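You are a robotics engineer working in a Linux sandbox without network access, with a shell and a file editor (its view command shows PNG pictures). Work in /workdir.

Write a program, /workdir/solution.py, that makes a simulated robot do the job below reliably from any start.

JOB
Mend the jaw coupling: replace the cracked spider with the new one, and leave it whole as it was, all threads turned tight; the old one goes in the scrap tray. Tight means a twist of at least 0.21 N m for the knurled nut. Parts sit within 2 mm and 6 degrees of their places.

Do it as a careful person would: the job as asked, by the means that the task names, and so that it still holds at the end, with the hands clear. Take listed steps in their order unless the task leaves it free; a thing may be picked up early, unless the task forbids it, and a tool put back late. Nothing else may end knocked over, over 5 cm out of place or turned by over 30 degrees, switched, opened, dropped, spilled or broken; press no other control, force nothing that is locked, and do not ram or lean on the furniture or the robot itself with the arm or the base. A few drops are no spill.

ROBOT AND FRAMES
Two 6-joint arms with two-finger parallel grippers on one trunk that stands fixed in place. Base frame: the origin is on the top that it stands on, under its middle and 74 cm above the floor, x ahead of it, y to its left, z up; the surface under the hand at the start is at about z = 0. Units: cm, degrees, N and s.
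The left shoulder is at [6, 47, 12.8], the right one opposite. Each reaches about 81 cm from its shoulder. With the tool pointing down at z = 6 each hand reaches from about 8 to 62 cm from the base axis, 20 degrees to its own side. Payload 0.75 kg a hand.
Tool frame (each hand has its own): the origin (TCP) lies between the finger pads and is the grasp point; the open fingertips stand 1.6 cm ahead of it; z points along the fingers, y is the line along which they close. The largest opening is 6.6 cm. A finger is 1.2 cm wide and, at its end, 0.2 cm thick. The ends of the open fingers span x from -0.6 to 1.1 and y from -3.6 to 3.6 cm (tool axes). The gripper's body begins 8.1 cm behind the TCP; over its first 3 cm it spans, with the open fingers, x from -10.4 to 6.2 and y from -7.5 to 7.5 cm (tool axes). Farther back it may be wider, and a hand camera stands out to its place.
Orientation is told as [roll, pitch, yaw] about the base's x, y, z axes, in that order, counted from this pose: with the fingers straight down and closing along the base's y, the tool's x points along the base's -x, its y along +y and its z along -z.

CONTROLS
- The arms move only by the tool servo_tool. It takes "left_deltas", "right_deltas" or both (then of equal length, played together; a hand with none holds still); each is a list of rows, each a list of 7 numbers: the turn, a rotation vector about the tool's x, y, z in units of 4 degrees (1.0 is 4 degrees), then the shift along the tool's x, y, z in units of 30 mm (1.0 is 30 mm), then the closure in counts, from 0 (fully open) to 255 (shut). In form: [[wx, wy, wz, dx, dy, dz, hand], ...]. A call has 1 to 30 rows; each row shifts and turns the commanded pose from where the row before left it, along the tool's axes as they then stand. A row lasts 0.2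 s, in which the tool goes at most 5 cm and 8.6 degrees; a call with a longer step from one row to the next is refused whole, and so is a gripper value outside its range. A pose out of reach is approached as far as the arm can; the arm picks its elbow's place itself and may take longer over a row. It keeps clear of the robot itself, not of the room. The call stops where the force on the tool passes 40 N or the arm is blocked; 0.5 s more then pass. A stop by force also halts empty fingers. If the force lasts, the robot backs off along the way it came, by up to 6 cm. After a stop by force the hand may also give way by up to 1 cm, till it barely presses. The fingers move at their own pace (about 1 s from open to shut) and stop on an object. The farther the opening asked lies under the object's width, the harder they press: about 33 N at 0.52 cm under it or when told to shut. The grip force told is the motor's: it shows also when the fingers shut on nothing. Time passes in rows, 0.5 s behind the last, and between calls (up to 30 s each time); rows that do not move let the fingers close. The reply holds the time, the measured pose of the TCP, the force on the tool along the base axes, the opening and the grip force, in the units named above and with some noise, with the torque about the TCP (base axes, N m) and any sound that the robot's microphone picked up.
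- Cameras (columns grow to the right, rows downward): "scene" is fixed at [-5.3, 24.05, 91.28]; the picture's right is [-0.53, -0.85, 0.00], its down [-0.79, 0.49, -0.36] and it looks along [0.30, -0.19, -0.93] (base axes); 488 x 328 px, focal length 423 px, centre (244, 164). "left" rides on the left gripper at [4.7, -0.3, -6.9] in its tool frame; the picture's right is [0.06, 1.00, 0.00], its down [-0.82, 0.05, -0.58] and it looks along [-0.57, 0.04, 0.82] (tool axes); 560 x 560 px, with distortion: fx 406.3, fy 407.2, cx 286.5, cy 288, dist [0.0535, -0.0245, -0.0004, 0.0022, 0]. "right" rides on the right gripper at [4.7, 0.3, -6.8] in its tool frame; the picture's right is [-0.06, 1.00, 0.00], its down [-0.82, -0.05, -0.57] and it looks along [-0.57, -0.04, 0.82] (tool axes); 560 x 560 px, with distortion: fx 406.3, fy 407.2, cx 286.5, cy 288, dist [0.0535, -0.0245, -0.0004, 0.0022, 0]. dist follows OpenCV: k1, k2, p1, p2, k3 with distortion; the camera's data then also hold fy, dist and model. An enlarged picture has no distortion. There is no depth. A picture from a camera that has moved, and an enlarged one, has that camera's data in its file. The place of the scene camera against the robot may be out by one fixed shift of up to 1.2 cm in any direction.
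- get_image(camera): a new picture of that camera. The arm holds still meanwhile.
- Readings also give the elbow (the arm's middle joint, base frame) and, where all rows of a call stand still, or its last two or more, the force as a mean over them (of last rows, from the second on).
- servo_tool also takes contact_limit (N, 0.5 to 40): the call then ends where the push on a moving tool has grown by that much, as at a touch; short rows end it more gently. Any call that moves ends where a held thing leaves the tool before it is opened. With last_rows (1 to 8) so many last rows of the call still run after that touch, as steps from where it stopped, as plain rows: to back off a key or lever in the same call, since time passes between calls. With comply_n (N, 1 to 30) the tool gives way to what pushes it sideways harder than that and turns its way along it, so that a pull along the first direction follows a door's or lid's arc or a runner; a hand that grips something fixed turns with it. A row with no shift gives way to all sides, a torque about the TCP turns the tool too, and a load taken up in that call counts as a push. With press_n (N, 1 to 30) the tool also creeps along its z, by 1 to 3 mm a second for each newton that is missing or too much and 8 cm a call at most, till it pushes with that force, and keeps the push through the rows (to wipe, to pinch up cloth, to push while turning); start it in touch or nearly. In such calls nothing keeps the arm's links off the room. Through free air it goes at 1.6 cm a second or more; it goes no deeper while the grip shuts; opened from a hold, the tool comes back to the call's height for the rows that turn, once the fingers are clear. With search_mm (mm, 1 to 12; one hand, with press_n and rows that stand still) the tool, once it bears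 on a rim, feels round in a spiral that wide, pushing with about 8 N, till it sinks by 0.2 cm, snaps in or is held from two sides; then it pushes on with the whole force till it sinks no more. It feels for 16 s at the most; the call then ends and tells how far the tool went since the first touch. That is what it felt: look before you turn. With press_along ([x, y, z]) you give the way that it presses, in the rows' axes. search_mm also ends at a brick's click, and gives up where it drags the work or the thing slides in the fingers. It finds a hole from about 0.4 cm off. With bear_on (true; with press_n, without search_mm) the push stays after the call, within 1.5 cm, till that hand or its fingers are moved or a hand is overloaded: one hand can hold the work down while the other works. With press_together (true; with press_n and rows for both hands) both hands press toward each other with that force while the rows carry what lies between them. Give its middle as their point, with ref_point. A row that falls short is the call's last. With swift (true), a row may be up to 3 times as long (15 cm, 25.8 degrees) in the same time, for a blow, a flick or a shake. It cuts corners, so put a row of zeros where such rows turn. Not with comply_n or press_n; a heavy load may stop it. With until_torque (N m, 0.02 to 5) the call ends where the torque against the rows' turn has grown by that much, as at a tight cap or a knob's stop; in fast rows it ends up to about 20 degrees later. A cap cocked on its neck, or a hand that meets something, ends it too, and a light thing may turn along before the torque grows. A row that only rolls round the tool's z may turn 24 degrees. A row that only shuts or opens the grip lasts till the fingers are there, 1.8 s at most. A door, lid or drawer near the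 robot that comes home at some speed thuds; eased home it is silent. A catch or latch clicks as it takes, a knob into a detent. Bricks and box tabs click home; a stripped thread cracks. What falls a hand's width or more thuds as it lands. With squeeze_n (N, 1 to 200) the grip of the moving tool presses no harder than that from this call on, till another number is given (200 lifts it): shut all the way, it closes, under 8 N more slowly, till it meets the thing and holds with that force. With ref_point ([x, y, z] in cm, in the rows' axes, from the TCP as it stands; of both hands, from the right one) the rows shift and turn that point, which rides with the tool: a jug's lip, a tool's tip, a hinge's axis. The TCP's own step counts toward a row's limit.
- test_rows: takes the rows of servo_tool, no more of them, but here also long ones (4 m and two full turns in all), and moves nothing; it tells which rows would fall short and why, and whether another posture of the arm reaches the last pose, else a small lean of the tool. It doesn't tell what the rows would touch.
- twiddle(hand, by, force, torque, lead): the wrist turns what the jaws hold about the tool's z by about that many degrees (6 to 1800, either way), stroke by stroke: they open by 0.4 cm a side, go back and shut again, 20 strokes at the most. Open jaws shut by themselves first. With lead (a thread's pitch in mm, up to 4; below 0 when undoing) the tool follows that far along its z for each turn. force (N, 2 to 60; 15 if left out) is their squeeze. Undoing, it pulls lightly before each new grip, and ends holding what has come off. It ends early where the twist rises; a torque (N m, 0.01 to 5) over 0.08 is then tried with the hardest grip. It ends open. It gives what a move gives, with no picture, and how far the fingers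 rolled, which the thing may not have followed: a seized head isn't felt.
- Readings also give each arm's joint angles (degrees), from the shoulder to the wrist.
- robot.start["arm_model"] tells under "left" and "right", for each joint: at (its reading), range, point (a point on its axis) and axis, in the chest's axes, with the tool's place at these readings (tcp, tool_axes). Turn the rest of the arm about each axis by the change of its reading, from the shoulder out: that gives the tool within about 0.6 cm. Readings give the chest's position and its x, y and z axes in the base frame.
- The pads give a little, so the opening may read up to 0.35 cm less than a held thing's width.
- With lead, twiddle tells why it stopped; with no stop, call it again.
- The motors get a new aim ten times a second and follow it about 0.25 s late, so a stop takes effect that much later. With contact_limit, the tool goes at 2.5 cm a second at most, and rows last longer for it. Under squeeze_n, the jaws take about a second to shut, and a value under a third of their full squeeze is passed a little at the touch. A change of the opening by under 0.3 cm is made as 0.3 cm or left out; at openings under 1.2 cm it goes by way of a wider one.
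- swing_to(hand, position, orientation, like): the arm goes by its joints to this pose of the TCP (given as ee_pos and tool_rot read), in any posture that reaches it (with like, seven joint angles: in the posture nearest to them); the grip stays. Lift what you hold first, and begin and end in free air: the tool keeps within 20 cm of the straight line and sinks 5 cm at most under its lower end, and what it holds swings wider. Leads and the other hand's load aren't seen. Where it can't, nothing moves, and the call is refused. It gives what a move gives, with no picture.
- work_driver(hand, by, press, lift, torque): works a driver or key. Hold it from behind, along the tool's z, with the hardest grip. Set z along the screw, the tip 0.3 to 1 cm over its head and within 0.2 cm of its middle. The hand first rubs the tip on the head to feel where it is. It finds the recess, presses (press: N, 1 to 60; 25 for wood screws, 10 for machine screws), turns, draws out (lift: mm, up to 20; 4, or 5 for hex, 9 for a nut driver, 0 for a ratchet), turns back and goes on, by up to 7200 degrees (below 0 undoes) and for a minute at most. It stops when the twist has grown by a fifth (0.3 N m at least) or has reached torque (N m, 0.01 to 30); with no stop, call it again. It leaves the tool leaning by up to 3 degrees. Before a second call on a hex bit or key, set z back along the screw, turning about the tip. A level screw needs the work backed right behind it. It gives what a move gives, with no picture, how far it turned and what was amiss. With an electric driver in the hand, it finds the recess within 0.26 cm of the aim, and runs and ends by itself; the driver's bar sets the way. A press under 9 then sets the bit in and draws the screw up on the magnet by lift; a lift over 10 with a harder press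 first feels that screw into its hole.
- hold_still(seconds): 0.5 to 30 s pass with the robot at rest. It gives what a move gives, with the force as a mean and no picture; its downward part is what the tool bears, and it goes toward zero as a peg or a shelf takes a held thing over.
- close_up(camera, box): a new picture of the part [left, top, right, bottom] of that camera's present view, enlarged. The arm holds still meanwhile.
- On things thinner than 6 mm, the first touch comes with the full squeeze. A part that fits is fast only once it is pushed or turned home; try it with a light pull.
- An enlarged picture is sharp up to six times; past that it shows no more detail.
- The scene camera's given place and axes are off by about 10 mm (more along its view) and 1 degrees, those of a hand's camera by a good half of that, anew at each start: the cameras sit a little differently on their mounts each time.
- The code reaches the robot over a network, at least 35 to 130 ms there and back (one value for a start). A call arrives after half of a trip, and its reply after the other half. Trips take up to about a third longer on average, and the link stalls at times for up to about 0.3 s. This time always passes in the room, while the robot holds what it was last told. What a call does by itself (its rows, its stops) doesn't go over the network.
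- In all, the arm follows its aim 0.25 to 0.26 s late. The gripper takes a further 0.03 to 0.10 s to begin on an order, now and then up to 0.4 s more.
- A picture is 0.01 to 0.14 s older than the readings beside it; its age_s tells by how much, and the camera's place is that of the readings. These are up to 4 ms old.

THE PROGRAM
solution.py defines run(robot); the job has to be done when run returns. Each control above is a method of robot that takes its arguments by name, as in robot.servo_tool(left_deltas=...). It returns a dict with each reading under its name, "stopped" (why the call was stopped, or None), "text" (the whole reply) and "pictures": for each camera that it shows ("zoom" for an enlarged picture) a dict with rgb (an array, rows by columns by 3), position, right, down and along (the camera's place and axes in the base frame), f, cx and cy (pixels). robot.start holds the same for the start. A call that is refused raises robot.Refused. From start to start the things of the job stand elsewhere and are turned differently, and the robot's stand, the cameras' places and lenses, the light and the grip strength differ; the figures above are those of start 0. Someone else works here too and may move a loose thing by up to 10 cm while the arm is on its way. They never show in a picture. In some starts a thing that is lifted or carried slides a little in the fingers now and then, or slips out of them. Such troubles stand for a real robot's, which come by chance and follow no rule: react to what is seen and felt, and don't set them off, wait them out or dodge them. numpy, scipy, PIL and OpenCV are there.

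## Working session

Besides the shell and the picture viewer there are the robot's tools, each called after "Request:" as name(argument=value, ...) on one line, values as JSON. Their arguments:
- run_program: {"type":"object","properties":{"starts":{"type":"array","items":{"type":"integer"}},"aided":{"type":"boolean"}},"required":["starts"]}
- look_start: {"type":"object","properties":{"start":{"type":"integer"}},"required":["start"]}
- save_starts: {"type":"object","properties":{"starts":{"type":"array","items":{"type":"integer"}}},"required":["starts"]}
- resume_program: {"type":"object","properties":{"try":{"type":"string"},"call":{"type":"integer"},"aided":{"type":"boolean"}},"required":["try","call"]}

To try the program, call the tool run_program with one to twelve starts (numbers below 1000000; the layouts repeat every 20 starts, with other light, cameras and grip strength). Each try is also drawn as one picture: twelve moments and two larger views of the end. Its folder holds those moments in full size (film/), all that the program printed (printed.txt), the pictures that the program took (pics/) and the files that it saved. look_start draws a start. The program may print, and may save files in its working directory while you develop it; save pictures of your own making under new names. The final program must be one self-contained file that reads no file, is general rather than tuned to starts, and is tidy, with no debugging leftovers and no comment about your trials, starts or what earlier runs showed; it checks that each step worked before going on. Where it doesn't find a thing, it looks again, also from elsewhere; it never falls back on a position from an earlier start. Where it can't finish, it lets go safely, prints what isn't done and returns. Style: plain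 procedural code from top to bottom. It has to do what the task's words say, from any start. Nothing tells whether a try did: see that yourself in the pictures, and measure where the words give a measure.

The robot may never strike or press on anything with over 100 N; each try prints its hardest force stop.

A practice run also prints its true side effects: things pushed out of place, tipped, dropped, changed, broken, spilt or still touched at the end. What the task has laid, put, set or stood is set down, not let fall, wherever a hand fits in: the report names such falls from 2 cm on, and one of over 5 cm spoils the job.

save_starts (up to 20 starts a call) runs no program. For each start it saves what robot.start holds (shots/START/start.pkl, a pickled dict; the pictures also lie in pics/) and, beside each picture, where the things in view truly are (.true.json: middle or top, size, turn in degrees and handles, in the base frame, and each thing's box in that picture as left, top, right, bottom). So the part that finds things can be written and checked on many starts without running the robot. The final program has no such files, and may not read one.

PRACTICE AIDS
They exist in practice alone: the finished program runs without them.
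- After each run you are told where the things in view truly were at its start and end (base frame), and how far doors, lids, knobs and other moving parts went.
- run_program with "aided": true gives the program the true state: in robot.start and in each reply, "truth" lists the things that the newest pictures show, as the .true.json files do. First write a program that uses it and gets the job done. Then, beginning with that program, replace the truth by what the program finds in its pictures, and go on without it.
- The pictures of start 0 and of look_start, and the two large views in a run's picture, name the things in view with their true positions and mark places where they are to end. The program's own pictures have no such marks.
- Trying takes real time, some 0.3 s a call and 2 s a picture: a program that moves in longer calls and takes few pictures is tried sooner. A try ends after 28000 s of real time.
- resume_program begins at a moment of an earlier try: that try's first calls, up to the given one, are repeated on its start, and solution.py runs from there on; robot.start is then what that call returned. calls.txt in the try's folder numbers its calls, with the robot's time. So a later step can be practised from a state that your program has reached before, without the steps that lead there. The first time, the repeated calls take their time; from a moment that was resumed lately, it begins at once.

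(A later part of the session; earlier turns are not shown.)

```bash
cd /workdir && cat src/a_head.py src/a_const.py src/b_geom.py src/c_pics.py src/d_motion.py
```

```text
"""Mend a jaw coupling: nut off, hub off, cracked spider to the scrap tray, new spider in,
hub on, nut tight.

Every part is measured in the hand's own camera by fitting its outline to the picture, and
the hand is moved by the difference that is seen. Lengths are in cm, angles in degrees.
A pose is a 4 x 4 matrix; that of a part lies in the middle of its top face.
"""
import cv2
import numpy as np
from scipy.ndimage import map_coordinates
from scipy.spatial.transform import Rotation

# Mixes of red, green, blue and warmth that show an edge, and ranges of hue, saturation and value.
BRIGHT = np.array([1, 1, 1, 0]) / 3
GREENISH = np.array([-1.0, 1.0, 0.0, 0.0])
REDDISH = np.array([1.0, -1.0, 0.0, 0.0])
ORANGE = np.array([1.0, 0.0, -1.0, 0.0])
WARMTH = np.array([0.0, 0.0, 0.0, 1.0])
COLOURS = {
    "table": ((188, 224), (0.1, 0.45), (0.25, 0.85)),
    "white": ((0, 360), (0.0, 0.24), (0.58, 9.0)),
    "steel": ((0, 360), (0.0, 0.14), (0.2, 9.0)),
    "green": ((150, 186), (0.42, 1.0), (0.1, 0.7)),
    "yellow": ((34, 56), (0.5, 1.0), (0.25, 9.0)),
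    "brass": ((31, 62), (0.35, 1.0), (0.12, 9.0)),
    "brown": ((14, 34), (0.45, 1.0), (0.08, 0.55)),
    "red": ((-14, 13), (0.45, 1.0), (0.15, 9.0)),
}

# The fixture, from the middle of its foot, and the scrap tray.
PLATE_HALF, PLATE_TOP = 6.57, 0.8
BLOCK_HALF, BLOCK_TOP = 3.6, 4.29
LOWER_FACE, JAW_TOP, STUD_TOP = 7.4, 8.7, 12.6
SPIDER_SEAT, HUB_SEAT, NUT_SEAT = 8.9, 11.1, 12.3
THREAD_LENGTH = 0.7
TIGHT, TIGHTEN_TO = 0.21, 0.33
TRAY_HALF, TRAY_RIM, TRAY_FLOOR = (7.5, 6.0), 3.0, 0.4

# The parts. bore is how far the hole reaches down, grip how far under the top the pads take hold.
# A spider is soft, so it is squeezed only lightly (N).
SPIDER_LEG = [(1.15, -0.32, 0), (2.62, -0.62, 0), (2.82, -0.46, 0), (2.82, 0.46, 0), (2.62, 0.62, 0), (1.15, 0.32, 0)]
NUT = dict(name="nut", colour="brass", mix=ORANGE, radius=1.44, hole=0.5, height=1.2, bore=1.2,
           legs=0, grip=0.3, squeeze=200, seat=NUT_SEAT, rests_on=HUB_SEAT)
HUB = dict(name="upper hub", colour="steel", mix=BRIGHT, radius=2.67, hole=0.69, height=3.45, bore=2.15,
           legs=0, grip=1.0, squeeze=200, seat=HUB_SEAT, rests_on=SPIDER_SEAT)
OLD = dict(name="cracked spider", colour="brown", mix=ORANGE, radius=2.82, hole=0.68, height=1.5, bore=1.5,
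           legs=6, grip=0.55, squeeze=7, seat=SPIDER_SEAT, rests_on=LOWER_FACE)
NEW = dict(OLD, name="new spider", colour="red", mix=REDDISH)

# The tip, inner and outer edge of a shut finger as its camera sees them, in the tool's frame.
FINGER_EDGES = [((0.72, 0, 1.606), (-0.03, 0, 1.606)),
                ((-0.362, 0.055, 1.0), (-2.397, 0.62, -4.5)),
                ((0.957, 0.462, 1.0), (1.441, 1.574, -1.5))]
WIDE_OPEN = 6.6
WRIST_TO_TOOL, WRIST_REACH = 20.0, 59.6
DOWN = np.diag([-1.0, 1.0, -1.0, 1.0])

# The table top, cell by cell.
CELLS = np.stack(np.meshgrid(np.arange(0.0, 65), np.arange(-48.0, 49), [0.0], indexing="ij"), -1)[:, :, 0]

world = {}


class Mishap(Exception):
    """A step went wrong and can be tried again."""


class Unfinished(Exception):
    """The job cannot be finished."""


# ---------------------------------------------------------------- poses

def frame(R=np.eye(3), p=(0, 0, 0)):
    M = np.eye(4)
    M[:3, :3], M[:3, 3] = R, p
    return M


def shift(x=0.0, y=0.0, z=0.0):
    return frame(p=(x, y, z))


def turn(axis, angle):
    return frame(Rotation.from_euler(axis, angle, degrees=True).as_matrix())


def inverse(M):
    return frame(M[:3, :3].T, -M[:3, :3].T @ M[:3, 3])


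def apply(M, points):
    return np.asarray(points, float) @ M[:3, :3].T + M[:3, 3]


def difference(A, B):
    """The turn (radians) and shift that lead from pose A to pose B, along the base axes."""
    return np.r_[Rotation.from_matrix(B[:3, :3] @ A[:3, :3].T).as_rotvec(), B[:3, 3] - A[:3, 3]]


def displaced(M, change):
    return frame(Rotation.from_rotvec(change[:3]).as_matrix() @ M[:3, :3], M[:3, 3] + change[3:])


def heading(vector):
    return np.degrees(np.arctan2(vector[1], vector[0]))


def wrap(angle, period=360.0):
    return (angle + period / 2) % period - period / 2


def tilt_of(M):
    return np.degrees(np.arccos(np.clip(M[2, 2], -1, 1)))


def upright(M):
    return shift(*M[:3, 3]) @ turn("z", heading(M[:3, 0]))


def apart(a, b):
    return np.linalg.norm(np.asarray(a)[..., :2] - np.asarray(b)[..., :2], axis=-1)


# ---------------------------------------------------------------- pictures

def camera_pose(picture):
    u, _, vt = np.linalg.svd(np.column_stack([picture["right"], picture["down"], picture["along"]]))
    return frame(u @ vt, picture["position"])


def colour_balance(picture):
    """Gains that give the table top its usual colour."""
    rgb = cv2.GaussianBlur(picture["rgb"].astype(np.float32) / 255, (0, 0), 2)
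    hue, sat, val = cv2.split(cv2.cvtColor(rgb, cv2.COLOR_RGB2HSV))
    table = (hue > 170) & (hue < 230) & (sat > 0.06) & (sat < 0.5) & (val > 0.2)
    if table.mean() < 0.03:
        return np.ones(3, np.float32)
    return np.float32([0.39, 0.455, 0.5]) / np.median(rgb[table], axis=0)


def make_view(picture, camera, balance):
    rgb = cv2.GaussianBlur(picture["rgb"].astype(np.float32) / 255, (0, 0), 0.7) * balance
    lens = np.array([[picture["f"], 0, picture["cx"] - 0.5],
                     [0, picture.get("fy", picture["f"]), picture["cy"] - 0.5], [0, 0, 1]])
    warmth = np.clip((rgb[..., 0] - rgb[..., 2]) / (rgb.sum(2) + 0.05), -0.1, 0.25)
    return dict(channels=np.dstack([rgb, warmth]), hsv=cv2.cvtColor(rgb, cv2.COLOR_RGB2HSV), camera=camera,
                lens=lens, dist=np.array(picture.get("dist", np.zeros(5)), float),
                blind=np.zeros(rgb.shape[:2], np.uint8))


def project(view, points):
    P = apply(inverse(view["camera"]), np.atleast_2d(points))
    x, y = np.clip(P[:, :2] / np.maximum(P[:, 2:], 0.1), -5, 5).T
    k1, k2, p1, p2, k3 = view["dist"]
    r2 = np.minimum(x * x + y * y, 1.2)
    scale = 1 + r2 * (k1 + r2 * (k2 + r2 * k3))
    bent = np.column_stack([x * scale + 2 * p1 * x * y + p2 * (r2 + 2 * x * x),
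                            y * scale + p1 * (r2 + 2 * y * y) + 2 * p2 * x * y])
    return bent * np.diag(view["lens"])[:2] + view["lens"][:2, 2]


def on_level(view, pixel, z):
    """Where the line of sight through a pixel meets the level z."""
    xy = cv2.undistortPoints(np.array([[pixel]], float), view["lens"], view["dist"])[0, 0]
    ray, eye = view["camera"][:3, :3] @ np.r_[xy, 1], view["camera"][:3, 3]
    return eye + ray * (z - eye[2]) / min(ray[2], -0.05)


def sample(image, pixels, outside=0):
    return map_coordinates(image, [pixels[..., 1], pixels[..., 0]], order=0, cval=outside)


def coloured(view, colour):
    """The pixels of that colour, leaving out those that the hand hides."""
    hue_range, sat_range, val_range = COLOURS[colour]
    hue, sat, val = cv2.split(view["hsv"])
    return ((((hue - hue_range[0]) % 360 <= hue_range[1] - hue_range[0]) & (view["blind"] == 0)
             & (sat >= sat_range[0]) & (sat <= sat_range[1])
             & (val >= val_range[0]) & (val <= val_range[1]))).astype(np.uint8)


def share(view, colour, points):
    """What share of those points that are in sight has that colour."""
    pixels = project(view, points)
    in_sight = sample(view["blind"], pixels, outside=1) == 0
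    return sample(coloured(view, colour), pixels)[in_sight].sum() / max(in_sight.sum(), 0.2 * len(pixels))


def ring(radius, z=0.0, count=48):
    angle = np.linspace(0, 2 * np.pi, count, endpoint=False)
    return np.column_stack([radius * np.cos(angle), radius * np.sin(angle), np.full(count, z)])


def silhouette(view, M, radius, height):
    points = apply(M, np.vstack([ring(radius), ring(radius, -height)]))
    return cv2.convexHull(project(view, points).round().astype(np.int32))


def without(view, outlines):
    """The same view, blind inside those outlines."""
    blind = np.zeros_like(view["blind"])
    for outline in outlines:
        cv2.fillPoly(blind, [outline], 1)
    return dict(view, blind=view["blind"] | cv2.dilate(blind, np.ones((9, 9), np.uint8)))


def finger_covers(view, tool, opening):
    """The polygons that the two fingers take up in their own camera's picture."""
    covers = []
    for side in (1, -1):
        tip, inner, outer = [project(view, apply(tool, (np.array(edge) + [0, opening / 2, 0]) * [1, side, 1]))
                             for edge in FINGER_EDGES]
        corners = [tip[0] + 0.25 * (tip[0] - tip[1]), tip[1] + 0.2 * (tip[1] - tip[0]),
                   inner[0] + 3 * (inner[1] - inner[0]), [280 + side * 900, 1000],
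                   outer[0] + 5 * (outer[1] - outer[0]), outer[0]]
        covers.append(np.round(corners).astype(np.int32))
    return covers


# ---------------------------------------------------------------- outlines
# An outline is an array with one row for each point: the point, its tangent, its outward
# normal, and the mix of the channels that is higher inside than outside.

def arc(radius, z, mix, count=60, centre=(0, 0)):
    out = ring(1, 0, count)
    return np.hstack([out * radius + [centre[0], centre[1], z], np.cross([0, 0, 1], out), out,
                      np.tile(mix, (count, 1))])


def line(a, b, out, mix, count):
    a, b = np.array(a, float), np.array(b, float)
    along = np.linspace(0, 1, 2 * count + 1)[1::2, None]
    return np.hstack([a + along * (b - a), np.tile(np.r_[(b - a) / np.linalg.norm(b - a), out, mix], (count, 1))])


def facing(outline, eye):
    return ((eye - outline[:, :3]) * outline[:, 6:9]).sum(1) > 0


def behind(outline, eye, radius, low, high, norm=2):
    """The points that an upright cylinder (or, by the maximum norm, a block) hides from the eye."""
    part = (np.linspace(low, high, 10)[:, None] - eye[2]) / (outline[:, 2] - eye[2])
    passing = eye[:2] + part[..., None] * (outline[:, :2] - eye[:2])
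    return ((part < 0.99) & (np.linalg.norm(passing, norm, axis=2) < radius)).any(0)


def finger_outline(opening):
    pieces = []
    for side in (1, -1):
        for (a, b), out, count in zip(FINGER_EDGES, ([0, -side, 0], [0, -side, 0], [1, 0, 0]), (6, 30, 20)):
            ends = (np.array([a, b]) + [0, opening / 2, 0]) * [1, side, 1]
            pieces.append(line(*ends, out, -BRIGHT, count))
    return np.vstack(pieces)


def fixture_outline(eye, face):
    """Plate, bolts and motor block, and the rim of the hub face that lies open at that height."""
    plate, block = [], []
    for out in ring(1, 0, 4):
        along = np.cross([0, 0, 1], out)
        plate.append(arc(0.59, 1.06, BRIGHT, 16, 5.63 * (out + along)))
        if eye @ out < PLATE_HALF:
            middle = PLATE_HALF * out + [0, 0, PLATE_TOP]
            plate.append(line(middle - 6 * along, middle + 6 * along, out, -BRIGHT, 24))
        if eye @ out < BLOCK_HALF:
            middle = BLOCK_HALF * out + [0, 0, BLOCK_TOP]
            block.append(line(middle - 3 * along, middle + 3 * along, out, GREENISH, 20))
    plate = np.vstack(plate)
    outline = np.vstack([plate[~behind(plate, eye, BLOCK_HALF + 0.15, 1.2, BLOCK_TOP, np.inf)]] + block)
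    outline = outline[~behind(outline, eye, 2.95, BLOCK_TOP, face + 1.5)]
    if face in (LOWER_FACE, HUB_SEAT):
        outline = np.vstack([outline, arc(HUB["radius"], face, BRIGHT)])
    return outline[~behind(outline, eye, 1.5 if face == HUB_SEAT else 0.7, face + 0.1, 13.0)]


def nut_silhouette(eye):
    """The far rim of the top and the near rim of the foot; its top may mirror light or dark."""
    outline = arc(NUT["radius"] + 0.03, -0.04, WARMTH, 90)
    outline[facing(outline, eye), 2] = 0.05 - NUT["height"]
    return outline


def part_outline(eye, part, squash=1.0):
    """The top face's rim and its hole; of a spider, which may be squashed along its x, the edges
    that stand out against the ground."""
    if not part["legs"]:
        return np.vstack([arc(part["radius"], 0, part["mix"], 90), arc(part["hole"], 0, -part["mix"], 20)])
    corners, pieces = np.vstack([apply(turn("z", 60 * leg), SPIDER_LEG) for leg in range(6)]), []
    for a, b in zip(corners, np.roll(corners, -1, axis=0)):
        length = np.linalg.norm(b - a)
        if length > 0.4:
            pieces.append(line(a, b, np.cross(b - a, [0, 0, 1]) / length, part["mix"], int(7 * length)))
    rim = np.vstack(pieces)
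    near = facing(rim, eye)
    foot = rim[near & (np.hypot(rim[:, 0], rim[:, 1]) > part["radius"] - 0.1)]
    foot[:, 2] = -part["height"]
    outline = np.vstack([rim[~near], foot])
    outline[:, 0] *= squash
    return outline


# ---------------------------------------------------------------- fitting outlines to pictures

def find_edges(view, points, reach, either_way):
    """For outline points in the base frame: the edge pixel near each, the direction across it,
    whether it is in sight and whether an edge was found."""
    pixels = project(view, points[:, :3])
    along = project(view, points[:, :3] + 0.01 * points[:, 3:6]) - pixels
    out = project(view, points[:, :3] + 0.01 * points[:, 6:9]) - pixels
    across = along[:, ::-1] * [1, -1] / (np.linalg.norm(along, axis=1)[:, None] + 1e-9)
    across *= np.where((across * out).sum(1) < 0, -1, 1)[:, None]
    steps = np.arange(-reach - 1.5, reach + 1.6, 0.5)
    scan = (pixels[:, None] + steps[:, None] * across[:, None]).astype(np.float32)
    profile = cv2.remap(view["channels"], scan, None, cv2.INTER_LINEAR, borderMode=cv2.BORDER_REPLICATE)
    profile = (profile * points[:, None, 9:]).sum(2)
    fall = (profile[:, :-4] - profile[:, 4:]) * (sample(view["blind"], scan[:, 2:-2], outside=1) == 0)
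    fall = np.abs(fall) if either_way else fall
    row, best = np.arange(len(points)), fall[:, 1:-1].argmax(1) + 1
    before, peak, after = fall[row, best - 1], fall[row, best], fall[row, best + 1]
    offset = steps[2 + best] + np.clip(0.25 * (before - after) / np.minimum(before - 2 * peak + after, -1e-9), -0.5, 0.5)
    in_sight = sample(view["blind"], pixels, outside=1) == 0
    found = in_sight & (peak > 0.016) & (peak >= before) & (peak >= after)
    return pixels + offset[:, None] * across, across, in_sight, found


def fit(sightings, start, doubt, reaches, pivot=(0, 0, 0), either_way=False):
    """Refine a pose so that outlines lie on the edges of their pictures.

    sightings: pairs of a view and a function that gives the outline as seen from an eye.
    doubt: how far the start may be off in tilt, turn and place.
    either_way: edges count too where the outside is higher than the inside.
    Gives the pose and the share of the outline that lies on edges."""
    M = start @ shift(*pivot)
    prior, spread = M, np.r_[np.radians([doubt[0], doubt[0], doubt[1]]), [doubt[2]] * 3]
    for reach in reaches:
        matches, in_sight = [], 0
        for view, outline_from in sightings:
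            outline = outline_from(apply(inverse(M), view["camera"][:3, 3]) + pivot)
            local = outline[:, :3] - pivot
            placed = np.hstack([apply(M, local), outline[:, 3:6] @ M[:3, :3].T,
                                outline[:, 6:9] @ M[:3, :3].T, outline[:, 9:]])
            edges, across, seen, found = find_edges(view, placed, reach, either_way)
            matches.append((view, local[found], edges[found], across[found]))
            in_sight += seen.sum()

        def misses(pose):
            return np.concatenate([((project(view, apply(pose, local)) - edges) * across).sum(1)
                                   for view, local, edges, across in matches])

        miss = misses(M)
        if len(miss) < 20:
            return start, 0.0
        slope = np.column_stack([(misses(displaced(M, 1e-4 * e)) - miss) / 1e-4 for e in np.eye(6)])
        change, drift, noise = np.zeros(6), difference(prior, M), 0.5 + 0.35 * reach
        for width in (1.5, 0.8, 0.5, 0.35, 0.35):
            weight = 1 / (1 + ((miss + slope @ change) / (width * reach)) ** 2) ** 2 / noise ** 2
            change = -np.linalg.solve(slope.T * weight @ slope + np.diag(spread ** -2.0),
                                      slope.T * weight @ miss + drift / spread ** 2)
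        M = displaced(M, change)
    return M @ shift(*-np.array(pivot, float)), (np.abs(misses(M)) < 1.2).sum() / max(in_sight, 40)


# ---------------------------------------------------------------- moving an arm

def make_arm(side):
    start = world["robot"].start
    model = start["arm_model"][side]
    arm = dict(side=side, sign=1 if side == "left" else -1, model=model, closure=0, holds=None,
               shoulder=np.add(start["chest position"], model["point"][1]),
               skew=np.eye(4), offset=np.zeros(3), play=np.zeros(6))
    take_readings(arm, start)
    arm["aim"] = arm["read"]
    arm["given_mount"] = inverse(arm["read"]) @ camera_pose(start["pictures"][side])
    return arm


def take_readings(arm, reply):
    side = arm["side"]
    turned = Rotation.from_euler("xyz", reply[side + "_tool_rot"], degrees=True).as_matrix()
    arm["read"] = frame(turned, reply[side + "_ee_pos"]) @ DOWN
    arm["joints"], arm["opening"] = reply[side + "_joint angles"], reply[side + "_opening"]


def bearing(arm, point):
    return heading(np.asarray(point)[:2] - arm["shoulder"][:2])


def hand_pose(point, yaw, lean=0.0):
    """The hand pointing down, its fingers leaning away from its camera by that much."""
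    return shift(*point) @ turn("z", yaw) @ turn("y", -lean) @ DOWN


def yaw_of(hand):
    return heading(hand[:3, 1]) - 90


def true_pose(arm, read=None):
    """Where the hand truly is: its reading, put right by what its camera has seen."""
    read = arm["read"] if read is None else read
    waist = turn("z", bearing(arm, read[:3, 3]))
    return frame((waist @ arm["skew"] @ waist.T @ read)[:3, :3], read[:3, 3] + arm["offset"])


def as_read(arm, pose):
    place = pose[:3, 3] - arm["offset"]
    waist = turn("z", bearing(arm, place))
    return frame((waist @ arm["skew"].T @ waist.T @ pose)[:3, :3], place)


def jacobian(arm):
    """The turn and shift of the tool for one radian of each joint."""
    model, M, columns = arm["model"], shift(*world["robot"].start["chest position"]), []
    for axis, point, at, angle in zip(model["axis"], model["point"], model["at"], arm["joints"]):
        if np.any(axis):
            direction = M[:3, :3] @ axis
            columns.append(np.r_[direction, np.cross(direction, arm["read"][:3, 3] - apply(M, point))])
            R = Rotation.from_rotvec(np.radians(angle - at) * np.array(axis)).as_matrix()
            M = M @ frame(R, point - R @ point)
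    return np.column_stack(columns)


def in_joints(arm, change):
    J = jacobian(arm)
    return np.linalg.solve(J.T @ J + 1e-4 * np.eye(6), J.T @ change)


def dead_band(arm):
    """How far friction holds each joint behind its aim. That of the shoulder grows with the reach."""
    return np.radians([0.3, 0.0145 * apart(arm["read"][:3, 3], arm["shoulder"]), 0.4, 0.08, 0.06, 0.2])


def send(arm, rows, **options):
    """Play rows, follow the commanded pose and notice a part that leaves the fingers."""
    aim, read = arm["aim"], arm["read"]
    for first in range(0, len(rows), 30):
        batch = [[float(value) for value in row] + [arm["closure"]] for row in rows[first:first + 30]]
        reply = world["robot"].servo_tool(**{arm["side"] + "_deltas": batch}, **options)
        take_readings(arm, reply)
        for row in batch:
            arm["aim"] = arm["aim"] @ frame(Rotation.from_rotvec(np.radians(4) * np.array(row[:3])).as_matrix(),
                                            3 * np.array(row[3:6]))
        if reply["stopped"] or "out of reach" in reply["text"]:
            arm["aim"] = arm["read"]
            break
    left_behind = in_joints(arm, difference(arm["read"], arm["aim"]) - difference(read, aim))
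    arm["play"] = np.clip(arm["play"] + left_behind, -dead_band(arm), dead_band(arm))
    if arm["holds"] and reply["stopped"]:
        take_readings(arm, world["robot"].hold_still(seconds=2))
    if arm["holds"] and arm["opening"] < 1.2 * arm["holds"]["radius"]:
        part, arm["holds"] = arm["holds"], None
        world["poses"][part["name"]] = upright(true_pose(arm) @ arm["in_hand"])
        raise Mishap(f"the {part['name']} slipped out of the fingers")
    return reply


def rows_for(arm, change, spin=0.0, pace=2.5):
    """Rows that turn and shift the commanded pose, and besides spin it about the vertical."""
    count = int(np.ceil(max(np.linalg.norm(change[3:]) / pace,
                            (np.degrees(np.linalg.norm(change[:3])) + abs(spin)) / 8, 1)))
    rows, last = [], arm["aim"]
    for part in np.arange(1, count + 1) / count:
        pose = displaced(arm["aim"], part * change)
        pose[:3, :3] = turn("z", part * spin)[:3, :3] @ pose[:3, :3]
        step = difference(np.eye(4), inverse(last) @ pose)
        rows.append(np.r_[np.degrees(step[:3]) / 4, step[3:] / 3])
        last = pose
    return rows


def within_reach(arm, pose):
    """The pose, drawn toward the shoulder as far as it is out of reach."""
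    wrist = apply(as_read(arm, pose), [0, 0, -WRIST_TO_TOOL]) - arm["shoulder"]
    out = np.hypot(wrist[0], wrist[1])
    excess = max(out - np.sqrt(max(WRIST_REACH ** 2 - wrist[2] ** 2, 1)), 0)
    return shift(*(-excess / out * wrist[:2])) @ pose


def move(arm, goal, pace=2.5):
    """Go straight to a pose, turning the way round that the wrist allows."""
    goal = as_read(arm, within_reach(arm, goal))
    for _ in range(3):
        now = arm["read"]
        waists = [bearing(arm, pose[:3, 3]) for pose in (now, goal)]
        spin = waists[1] + wrap(yaw_of(goal) - waists[1]) - waists[0] - wrap(yaw_of(now) - waists[0])
        unspun = frame((turn("z", -spin) @ goal)[:3, :3], goal[:3, 3])
        stopped = send(arm, rows_for(arm, difference(now, unspun), spin, pace))["stopped"]
        if not stopped:
            return
        if "left the tool" not in stopped:
            break
    raise Mishap(f"the {arm['side']} arm was stopped on its way")


def nudge(arm, change):
    """Make a small move. Each joint that has to reverse is also told the way it loses to friction.
    Tells whether it went without meeting something hard."""
    wanted = in_joints(arm, change)
    way = np.sign(wanted) * (np.abs(wanted) > np.radians(0.06))
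    extra = way * dead_band(arm) - np.abs(way) * arm["play"]
    stopped = send(arm, rows_for(arm, change + jacobian(arm) @ extra, pace=0.8))["stopped"]
    return not stopped or "left the tool" in stopped


def settle(arm, goal, tolerance=0.08):
    """Close in on a pose near by, through free air."""
    for _ in range(6):
        error = difference(arm["read"], as_read(arm, goal))
        off, angle = np.linalg.norm(error[3:] * [1, 1, 0.6]), np.degrees(np.linalg.norm(error[:3]))
        askew = angle > 8 * tolerance
        if off < tolerance and not askew:
            return
        if angle > 8:
            move(arm, goal, pace=1.0)
        elif not nudge(arm, error * np.repeat([askew, 1 if off > 0.3 else 0.8], 3)):
            raise Mishap(f"the {arm['side']} hand met something")


def climb(arm, goal, give=0.5, step=0.5, slack=0.0):
    """Go up or down to a place along the plumb line through it, or till the hand stays behind by
    `give` because it bears on something. Tells whether it got there."""
    way, behind_by = np.sign(goal[2] - true_pose(arm)[2, 3]), 0.0
    while behind_by < give:
        rest = goal - true_pose(arm)[:3, 3]
        if way * rest[2] < 0.1:
            return True
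        stride = np.clip(0.85 * way * rest[2], 0.12, step)
        aside = rest[:2] * np.clip(0.7 - slack / (np.linalg.norm(rest[:2]) + 1e-6), 0, 1) * (behind_by < 0.3)
        if not nudge(arm, np.r_[0, 0, 0, aside, way * stride]):
            return False
        gained = way * (true_pose(arm)[2, 3] + rest[2] - goal[2])
        behind_by = 0.0 if gained > 0.7 * stride else behind_by + stride - gained
    send(arm, rows_for(arm, np.array([0, 0, 0, 0, 0, -way * behind_by])))
    return False


def set_opening(arm, opening, squeeze=200):
    """Move the fingers and wait till they stand."""
    arm["closure"] = int(round(255 * (1 - opening / WIDE_OPEN)))
    for _ in range(5):
        before = arm["opening"]
        send(arm, [np.zeros(6)] * 2, squeeze_n=squeeze)
        if abs(arm["opening"] - opening) < 0.1 or abs(arm["opening"] - before) < 0.04:
            return


def travel(arm, goal):
    """Up, across and down; over the coupling where the way leads past it."""
    now = true_pose(arm)
    hanging = arm["holds"]["height"] + 0.7 if arm["holds"] else 1.8
    way = np.linspace(now[:3, 3], goal[:3, 3], 40)
    floor = TRAY_RIM + 2.0
    if "fixture" not in world or apart(way, world["fixture"][:3, 3]).min() < 11:
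        floor = STUD_TOP + 1.0
    level = max(floor + hanging, min(now[2, 3], goal[2, 3]))
    if apart(now[:3, 3], goal[:3, 3]) > 2.5 or abs(wrap(yaw_of(goal) - yaw_of(now))) > 20:
        if now[2, 3] < max(level, goal[2, 3]) - 0.7:
            move(arm, shift(z=max(level, goal[2, 3]) + 0.5 - now[2, 3]) @ now)
        if goal[2, 3] < max(level, now[2, 3]) - 0.7:
            move(arm, shift(z=max(level, min(now[2, 3], 20)) - goal[2, 3]) @ goal)
    move(arm, goal)


def go_home(arm):
    home = hand_pose((24, 43 * arm["sign"], 24), 0)
    if apart(true_pose(arm)[:3, 3], home[:3, 3]) > 3:
        travel(arm, home)


def use(arm):
    """Put the other arm out of the way."""
    for other in world["arms"]:
        if other is not arm:
            go_home(other)
    return arm
```

```bash
cd /workdir && cat src/e_look.py
```

```text
# ---------------------------------------------------------------- looking

def hand_picture(arm):
    return world["robot"].get_image(camera=arm["side"])["pictures"][arm["side"]]


def calibrate_camera(arm):
    """Find where the camera sits on its hand from how it sees the fingers against the bare table."""
    for x, lean in ((25, -25), (21, -35), (29, -30)):
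        travel(arm, hand_pose((x, 44 * arm["sign"], 18), 0, lean))
        sightings = []
        for opening in (3.0, WIDE_OPEN):
            set_opening(arm, opening)
            picture = hand_picture(arm)
            arm["balance"] = colour_balance(picture)
            outline = finger_outline(arm["opening"])
            sightings.append((make_view(picture, np.eye(4), arm["balance"]), lambda eye, outline=outline: outline))
        tool, quality = fit(sightings, inverse(arm["given_mount"]), (1, 1, 0.8), (70, 40, 15, 6, 3, 2),
                            pivot=arm["given_mount"][:3, 3])
        if quality > 0.8:
            arm["mount"] = inverse(tool)
            return
    raise Unfinished(f"the {arm['side']} camera does not show its fingers clearly")


def look(arm):
    picture = hand_picture(arm)
    arm["read"] = camera_pose(picture) @ inverse(arm["given_mount"])
    tool = true_pose(arm)
    view = make_view(picture, tool @ arm["mount"], arm["balance"])
    return without(view, finger_covers(view, tool, arm["opening"]))


def look_at_scene():
    picture = world["robot"].get_image(camera="scene")["pictures"]["scene"]
    return make_view(picture, camera_pose(picture), colour_balance(picture))


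def lookouts():
    """Views of the whole work place, one after the other: the scene camera, then the hands'."""
    use(None)
    yield look_at_scene()
    for stations in (((12, 20), (28, 20)), ((20, 7), (38, 24), (14, 33))):
        for arm in world["arms"]:
            for x, y in stations:
                travel(use(arm), hand_pose((x, y * arm["sign"], 28), 0))
                yield look(arm)


def blobs(view, colour, radius, top, height):
    """Places on the table where a patch of that colour has about that size, the likeliest first."""
    mask = cv2.morphologyEx(coloured(view, colour), cv2.MORPH_CLOSE, np.ones((3, 3), np.uint8))
    _, _, stats, middles = cv2.connectedComponentsWithStats(mask)
    found = []
    for (_, _, width, length, area), middle in zip(stats[1:], middles[1:]):
        if area < 15:
            continue
        place = on_level(view, middle, top - height / 2)
        if not (2 < place[0] < 62 and abs(place[1]) < 48):
            continue
        M = shift(place[0], place[1], top)
        expected = silhouette(view, M, radius, height)
        size = area / max(cv2.contourArea(expected), 1)
        if 0.12 < size < 1.8 and max(width, length) < 1.6 * max(cv2.boundingRect(expected)[2:]):
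            around = apply(shift(place[0], place[1]), np.vstack([ring(radius + 1.5), ring(2 * radius + 3)]))
            score = min(size, 0.6) + share(view, "table", around) - 2 * share(view, "white", around)
            if score > 0.3:
                found.append((score, M))
    return [M for _, M in sorted(found, key=lambda entry: -entry[0])]


def best_fit(view, outline_from, starts, doubt, accept, pivot=(0, 0, 0), either_way=False):
    """The best acceptable fit from any of the starts, or None."""
    best, best_quality = None, 0.0
    for start in starts:
        distance = np.linalg.norm(start[:3, 3] + pivot - view["camera"][:3, 3])
        reach = float(np.clip(view["lens"][0, 0] * 0.5 / distance, 6, 24))
        reaches = (reach, reach, reach / 2, reach / 2, max(reach / 4, 3), 2.5, 2)
        M, quality = fit([(view, outline_from)], start, doubt, reaches, pivot, either_way)
        if quality > best_quality + 0.06 and accept(M, quality):
            best, best_quality = M, quality
        if best_quality > 0.75:
            break
    return best


def scattered(M, spacing, rings=1):
    yield M
    for count in range(1, rings + 1):
        for point in ring(count * spacing, 0, 6 * count):
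            yield shift(*point) @ M


def fit_fixture(view, starts, face, doubt):
    def accept(M, quality):
        return quality > 0.66 and share(view, "green", apply(M, ring(3.3, BLOCK_TOP))) > 0.05 and tilt_of(M) < 12

    return best_fit(view, lambda eye: fixture_outline(eye, face), starts, doubt, accept, (0, 0, HUB_SEAT))


def anchor(arm, view, face, seen=None):
    """Put the arm's readings right by the fixture, which never moves. Gives the view, put right too."""
    for spacing, rings, doubt in ((0.5, 1, (0.5, 0.5, 0.4)), (0.8, 3, (3, 3, 1.0))):
        if seen is None:
            seen = fit_fixture(view, scattered(world["fixture"], spacing, rings), face, doubt)
    if seen is None:
        return view
    tool = world["fixture"] @ inverse(seen) @ true_pose(arm)
    waist = turn("z", bearing(arm, arm["read"][:3, 3]))
    arm["skew"] = waist.T @ frame(tool[:3, :3] @ arm["read"][:3, :3].T) @ waist
    arm["offset"] = tool[:3, 3] - arm["read"][:3, 3]
    return dict(view, camera=tool @ arm["mount"])


def meet_fixture(arm, guess):
    """Look at the supposed fixture from near by and, if it is there, anchor the arm to it."""
    for back in (5, 7):
        yaw = bearing(arm, guess[:3, 3])
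        travel(use(arm), hand_pose(apply(shift(*guess[:2, 3]) @ turn("z", yaw), [-back, 0, 20]), yaw))
        view = look(arm)
        starts = [start @ turn("z", angle) for angle in (0, 15, -15, 30, -30, 45)
                  for start in scattered(shift(*guess[:2, 3]) @ frame(guess[:3, :3]), 1.0, 6)]
        seen = fit_fixture(view, starts, HUB_SEAT, (4, 6, 1.5))
        if seen is not None:
            if "fixture" not in world:
                place = apply(seen, [0, 0, HUB_SEAT])
                world["fixture"] = shift(place[0], place[1]) @ frame(upright(seen)[:3, :3])
            anchor(arm, view, HUB_SEAT, seen)
            return True
        greens = blobs(view, "green", BLOCK_HALF * 1.2, BLOCK_TOP, 2.0)
        guess = min(greens, key=lambda M: apart(M[:3, 3], guess[:3, 3]), default=guess)
    return False


def find_fixture():
    for view in lookouts():
        for guess in blobs(view, "green", BLOCK_HALF * 1.2, BLOCK_TOP, 3.0)[:2]:
            first, second = by_nearness(guess[:3, 3])
            if meet_fixture(first, guess):
                if not meet_fixture(second, world["fixture"]):
                    print(f"The {second['side']} camera did not make out the coupling at first sight.")
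                return
    raise Unfinished("the coupling is nowhere to be seen")


def fit_part(view, part, starts, aloft, squash=1.0):
    """The pose of a part, or None. One that lies on the table has its foot in shadow."""
    face = np.vstack([ring(0.5 * part["radius"] if part is NUT else 0.95), ring(0.7 * part["radius"])])
    by_silhouette = aloft and part is NUT
    outline_from = nut_silhouette if by_silhouette else lambda eye: part_outline(eye, part, squash)
    doubt = (1.5 if by_silhouette else 3, 10 if part["legs"] else 0.01, 1.0)
    for either_way in (False, True):
        def accept(M, quality):
            return quality > (0.62 if either_way else 0.55) and share(view, part["colour"], apply(M, face)) > 0.25

        M = best_fit(view, outline_from, starts, doubt, accept, either_way=either_way)
        if M is not None:
            return M
    return None


def on_shaft(M):
    return apart(M[:3, 3], world["fixture"][:3, 3]) < 1.5 and M[2, 3] > LOWER_FACE


def see_part(arm, part, guess):
    """One look at a part that is expected at a pose. Gives its pose, or None."""
    view, M = look(arm), None
    turns = [turn("z", angle) for angle in ((0, 20, 40) if part["legs"] else (0,))]
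    if on_shaft(guess):
        view = anchor(arm, view, world["open_face"])
        stud = silhouette(view, world["fixture"] @ shift(z=STUD_TOP), 0.5, STUD_TOP - SPIDER_SEAT)
        heights = np.arange(part["seat"], STUD_TOP + part["bore"] + 0.5, 0.7) - guess[2, 3]
        starts = [guess] + [shift(z=z) @ guess for z in heights] + list(scattered(guess, 0.5))
        M = fit_part(without(view, [stud]) if part["legs"] else view, part,
                     [start @ spin for start in starts for spin in turns], aloft=True)
    if M is None:
        starts = [] if on_shaft(guess) else [guess]
        for top in (part["height"], part["height"] + PLATE_TOP):
            for place in blobs(view, part["colour"], part["radius"], top, 0.0 if part is HUB else 0.7)[:2]:
                starts += scattered(place @ frame(guess[:3, :3]), 0.5)
        M = fit_part(view, part, [start @ spin for start in starts for spin in turns], aloft=False)
    if M is None or (part is HUB and on_shaft(M)) and M[2, 3] < SPIDER_SEAT:
        return None
    world["poses"][part["name"]] = M
    return M


def see_in_hand(arm):
    """Measure how the held part sits in the fingers. Gives the view."""
    part, view, tool = arm["holds"], look(arm), true_pose(arm)
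    expected = tool @ arm["in_hand"]
    starts = [displaced(expected, np.r_[np.radians(tip) * tool[:3, 1], x * tool[:3, 0] + z * tool[:3, 2]])
              for tip in (0, -15, 15) for z in (0, 0.5, -0.5, 1.0) for x in (0, -0.5, 0.5)]
    squash = min((arm["opening"] + 0.08) / (2 * part["radius"]), 1.0)
    M = fit_part(dict(view, blind=0 * view["blind"]), part, starts, True, squash)
    if M is not None and abs(apply(inverse(tool), M[:3, 3])[1]) < 0.6:
        arm["in_hand"] = inverse(tool) @ M
    return view


def see_tray(view, guess):
    """The rectangle near a guess that best covers the yellow and leaves out the table.
    Gives its pose, or None, and what share of it is seen to be yellow."""
    steps = np.arange(-60, 61) * 0.4
    points = np.stack(np.meshgrid(steps + guess[0, 3], steps + guess[1, 3], [TRAY_RIM / 2], indexing="ij"), -1)[:, :, 0]
    pixels = project(view, points.reshape(-1, 3)).reshape(len(steps), len(steps), 2)
    evidence = np.float32(sample(coloured(view, "yellow"), pixels)) - sample(coloured(view, "table"), pixels)
    best, best_score = None, 0.12
    for yaw in heading(guess[:3, 0]) + np.arange(0, 180, 7.5):
        local = apply(inverse(shift(*guess[:2, 3]) @ turn("z", yaw)), points[35:-35, 35:-35])
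        inside = np.float32((np.abs(local[..., :2]) < TRAY_HALF).all(-1))
        score = cv2.filter2D(evidence, -1, inside / inside.sum(), borderType=cv2.BORDER_CONSTANT)
        score = score - 0.001 * apart(points, guess[:3, 3])
        if score.max() > best_score + 0.002:
            best_score = score.max()
            best = shift(*points.reshape(-1, 3)[score.argmax(), :2]) @ turn("z", yaw)
    return best, best_score


def spot_tray(view):
    for guess in blobs(view, "yellow", TRAY_HALF[0], TRAY_RIM, TRAY_RIM)[:1]:
        return see_tray(view, guess)
    return None, 0.0


def survey():
    """Map the bare table and what stands on it, and find the tray and the new spider."""
    free, pale = np.zeros((2,) + CELLS.shape[:2], bool)
    poses, tray_score = world["poses"], 0.0
    for number, view in enumerate(lookouts()):
        if number > 0:
            pixels = project(view, CELLS.reshape(-1, 3)).reshape(CELLS.shape[:2] + (2,))
            free |= sample(coloured(view, "table"), pixels) > 0
            pale |= sample(coloured(view, "white"), pixels) > 0
        tray, score = spot_tray(view)
        if tray is not None and score > tray_score:
            poses["tray"], tray_score = tray, score * (1.0 if number else 0.5)
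        for M in blobs(view, NEW["colour"], NEW["radius"], NEW["height"], NEW["height"])[:1]:
            if NEW["name"] not in poses or apart(M[:3, 3], poses[NEW["name"]][:3, 3]) < 7:
                poses[NEW["name"]] = M
        if number >= 4 and "tray" in poses and NEW["name"] in poses:
            break
    tall = pale & ~free & (apart(CELLS, world["fixture"][:3, 3]) > 10)
    world["tall"] = CELLS[cv2.morphologyEx(np.uint8(tall), cv2.MORPH_OPEN, np.ones((2, 2), np.uint8)) > 0]
    world["free"] = free
    if "tray" not in poses:
        raise Unfinished("the scrap tray is nowhere to be seen")


def find_tray():
    for view in lookouts():
        tray, _ = spot_tray(view)
        if tray is not None:
            world["poses"]["tray"] = tray
            return
    raise Unfinished("the scrap tray is nowhere to be seen")
```

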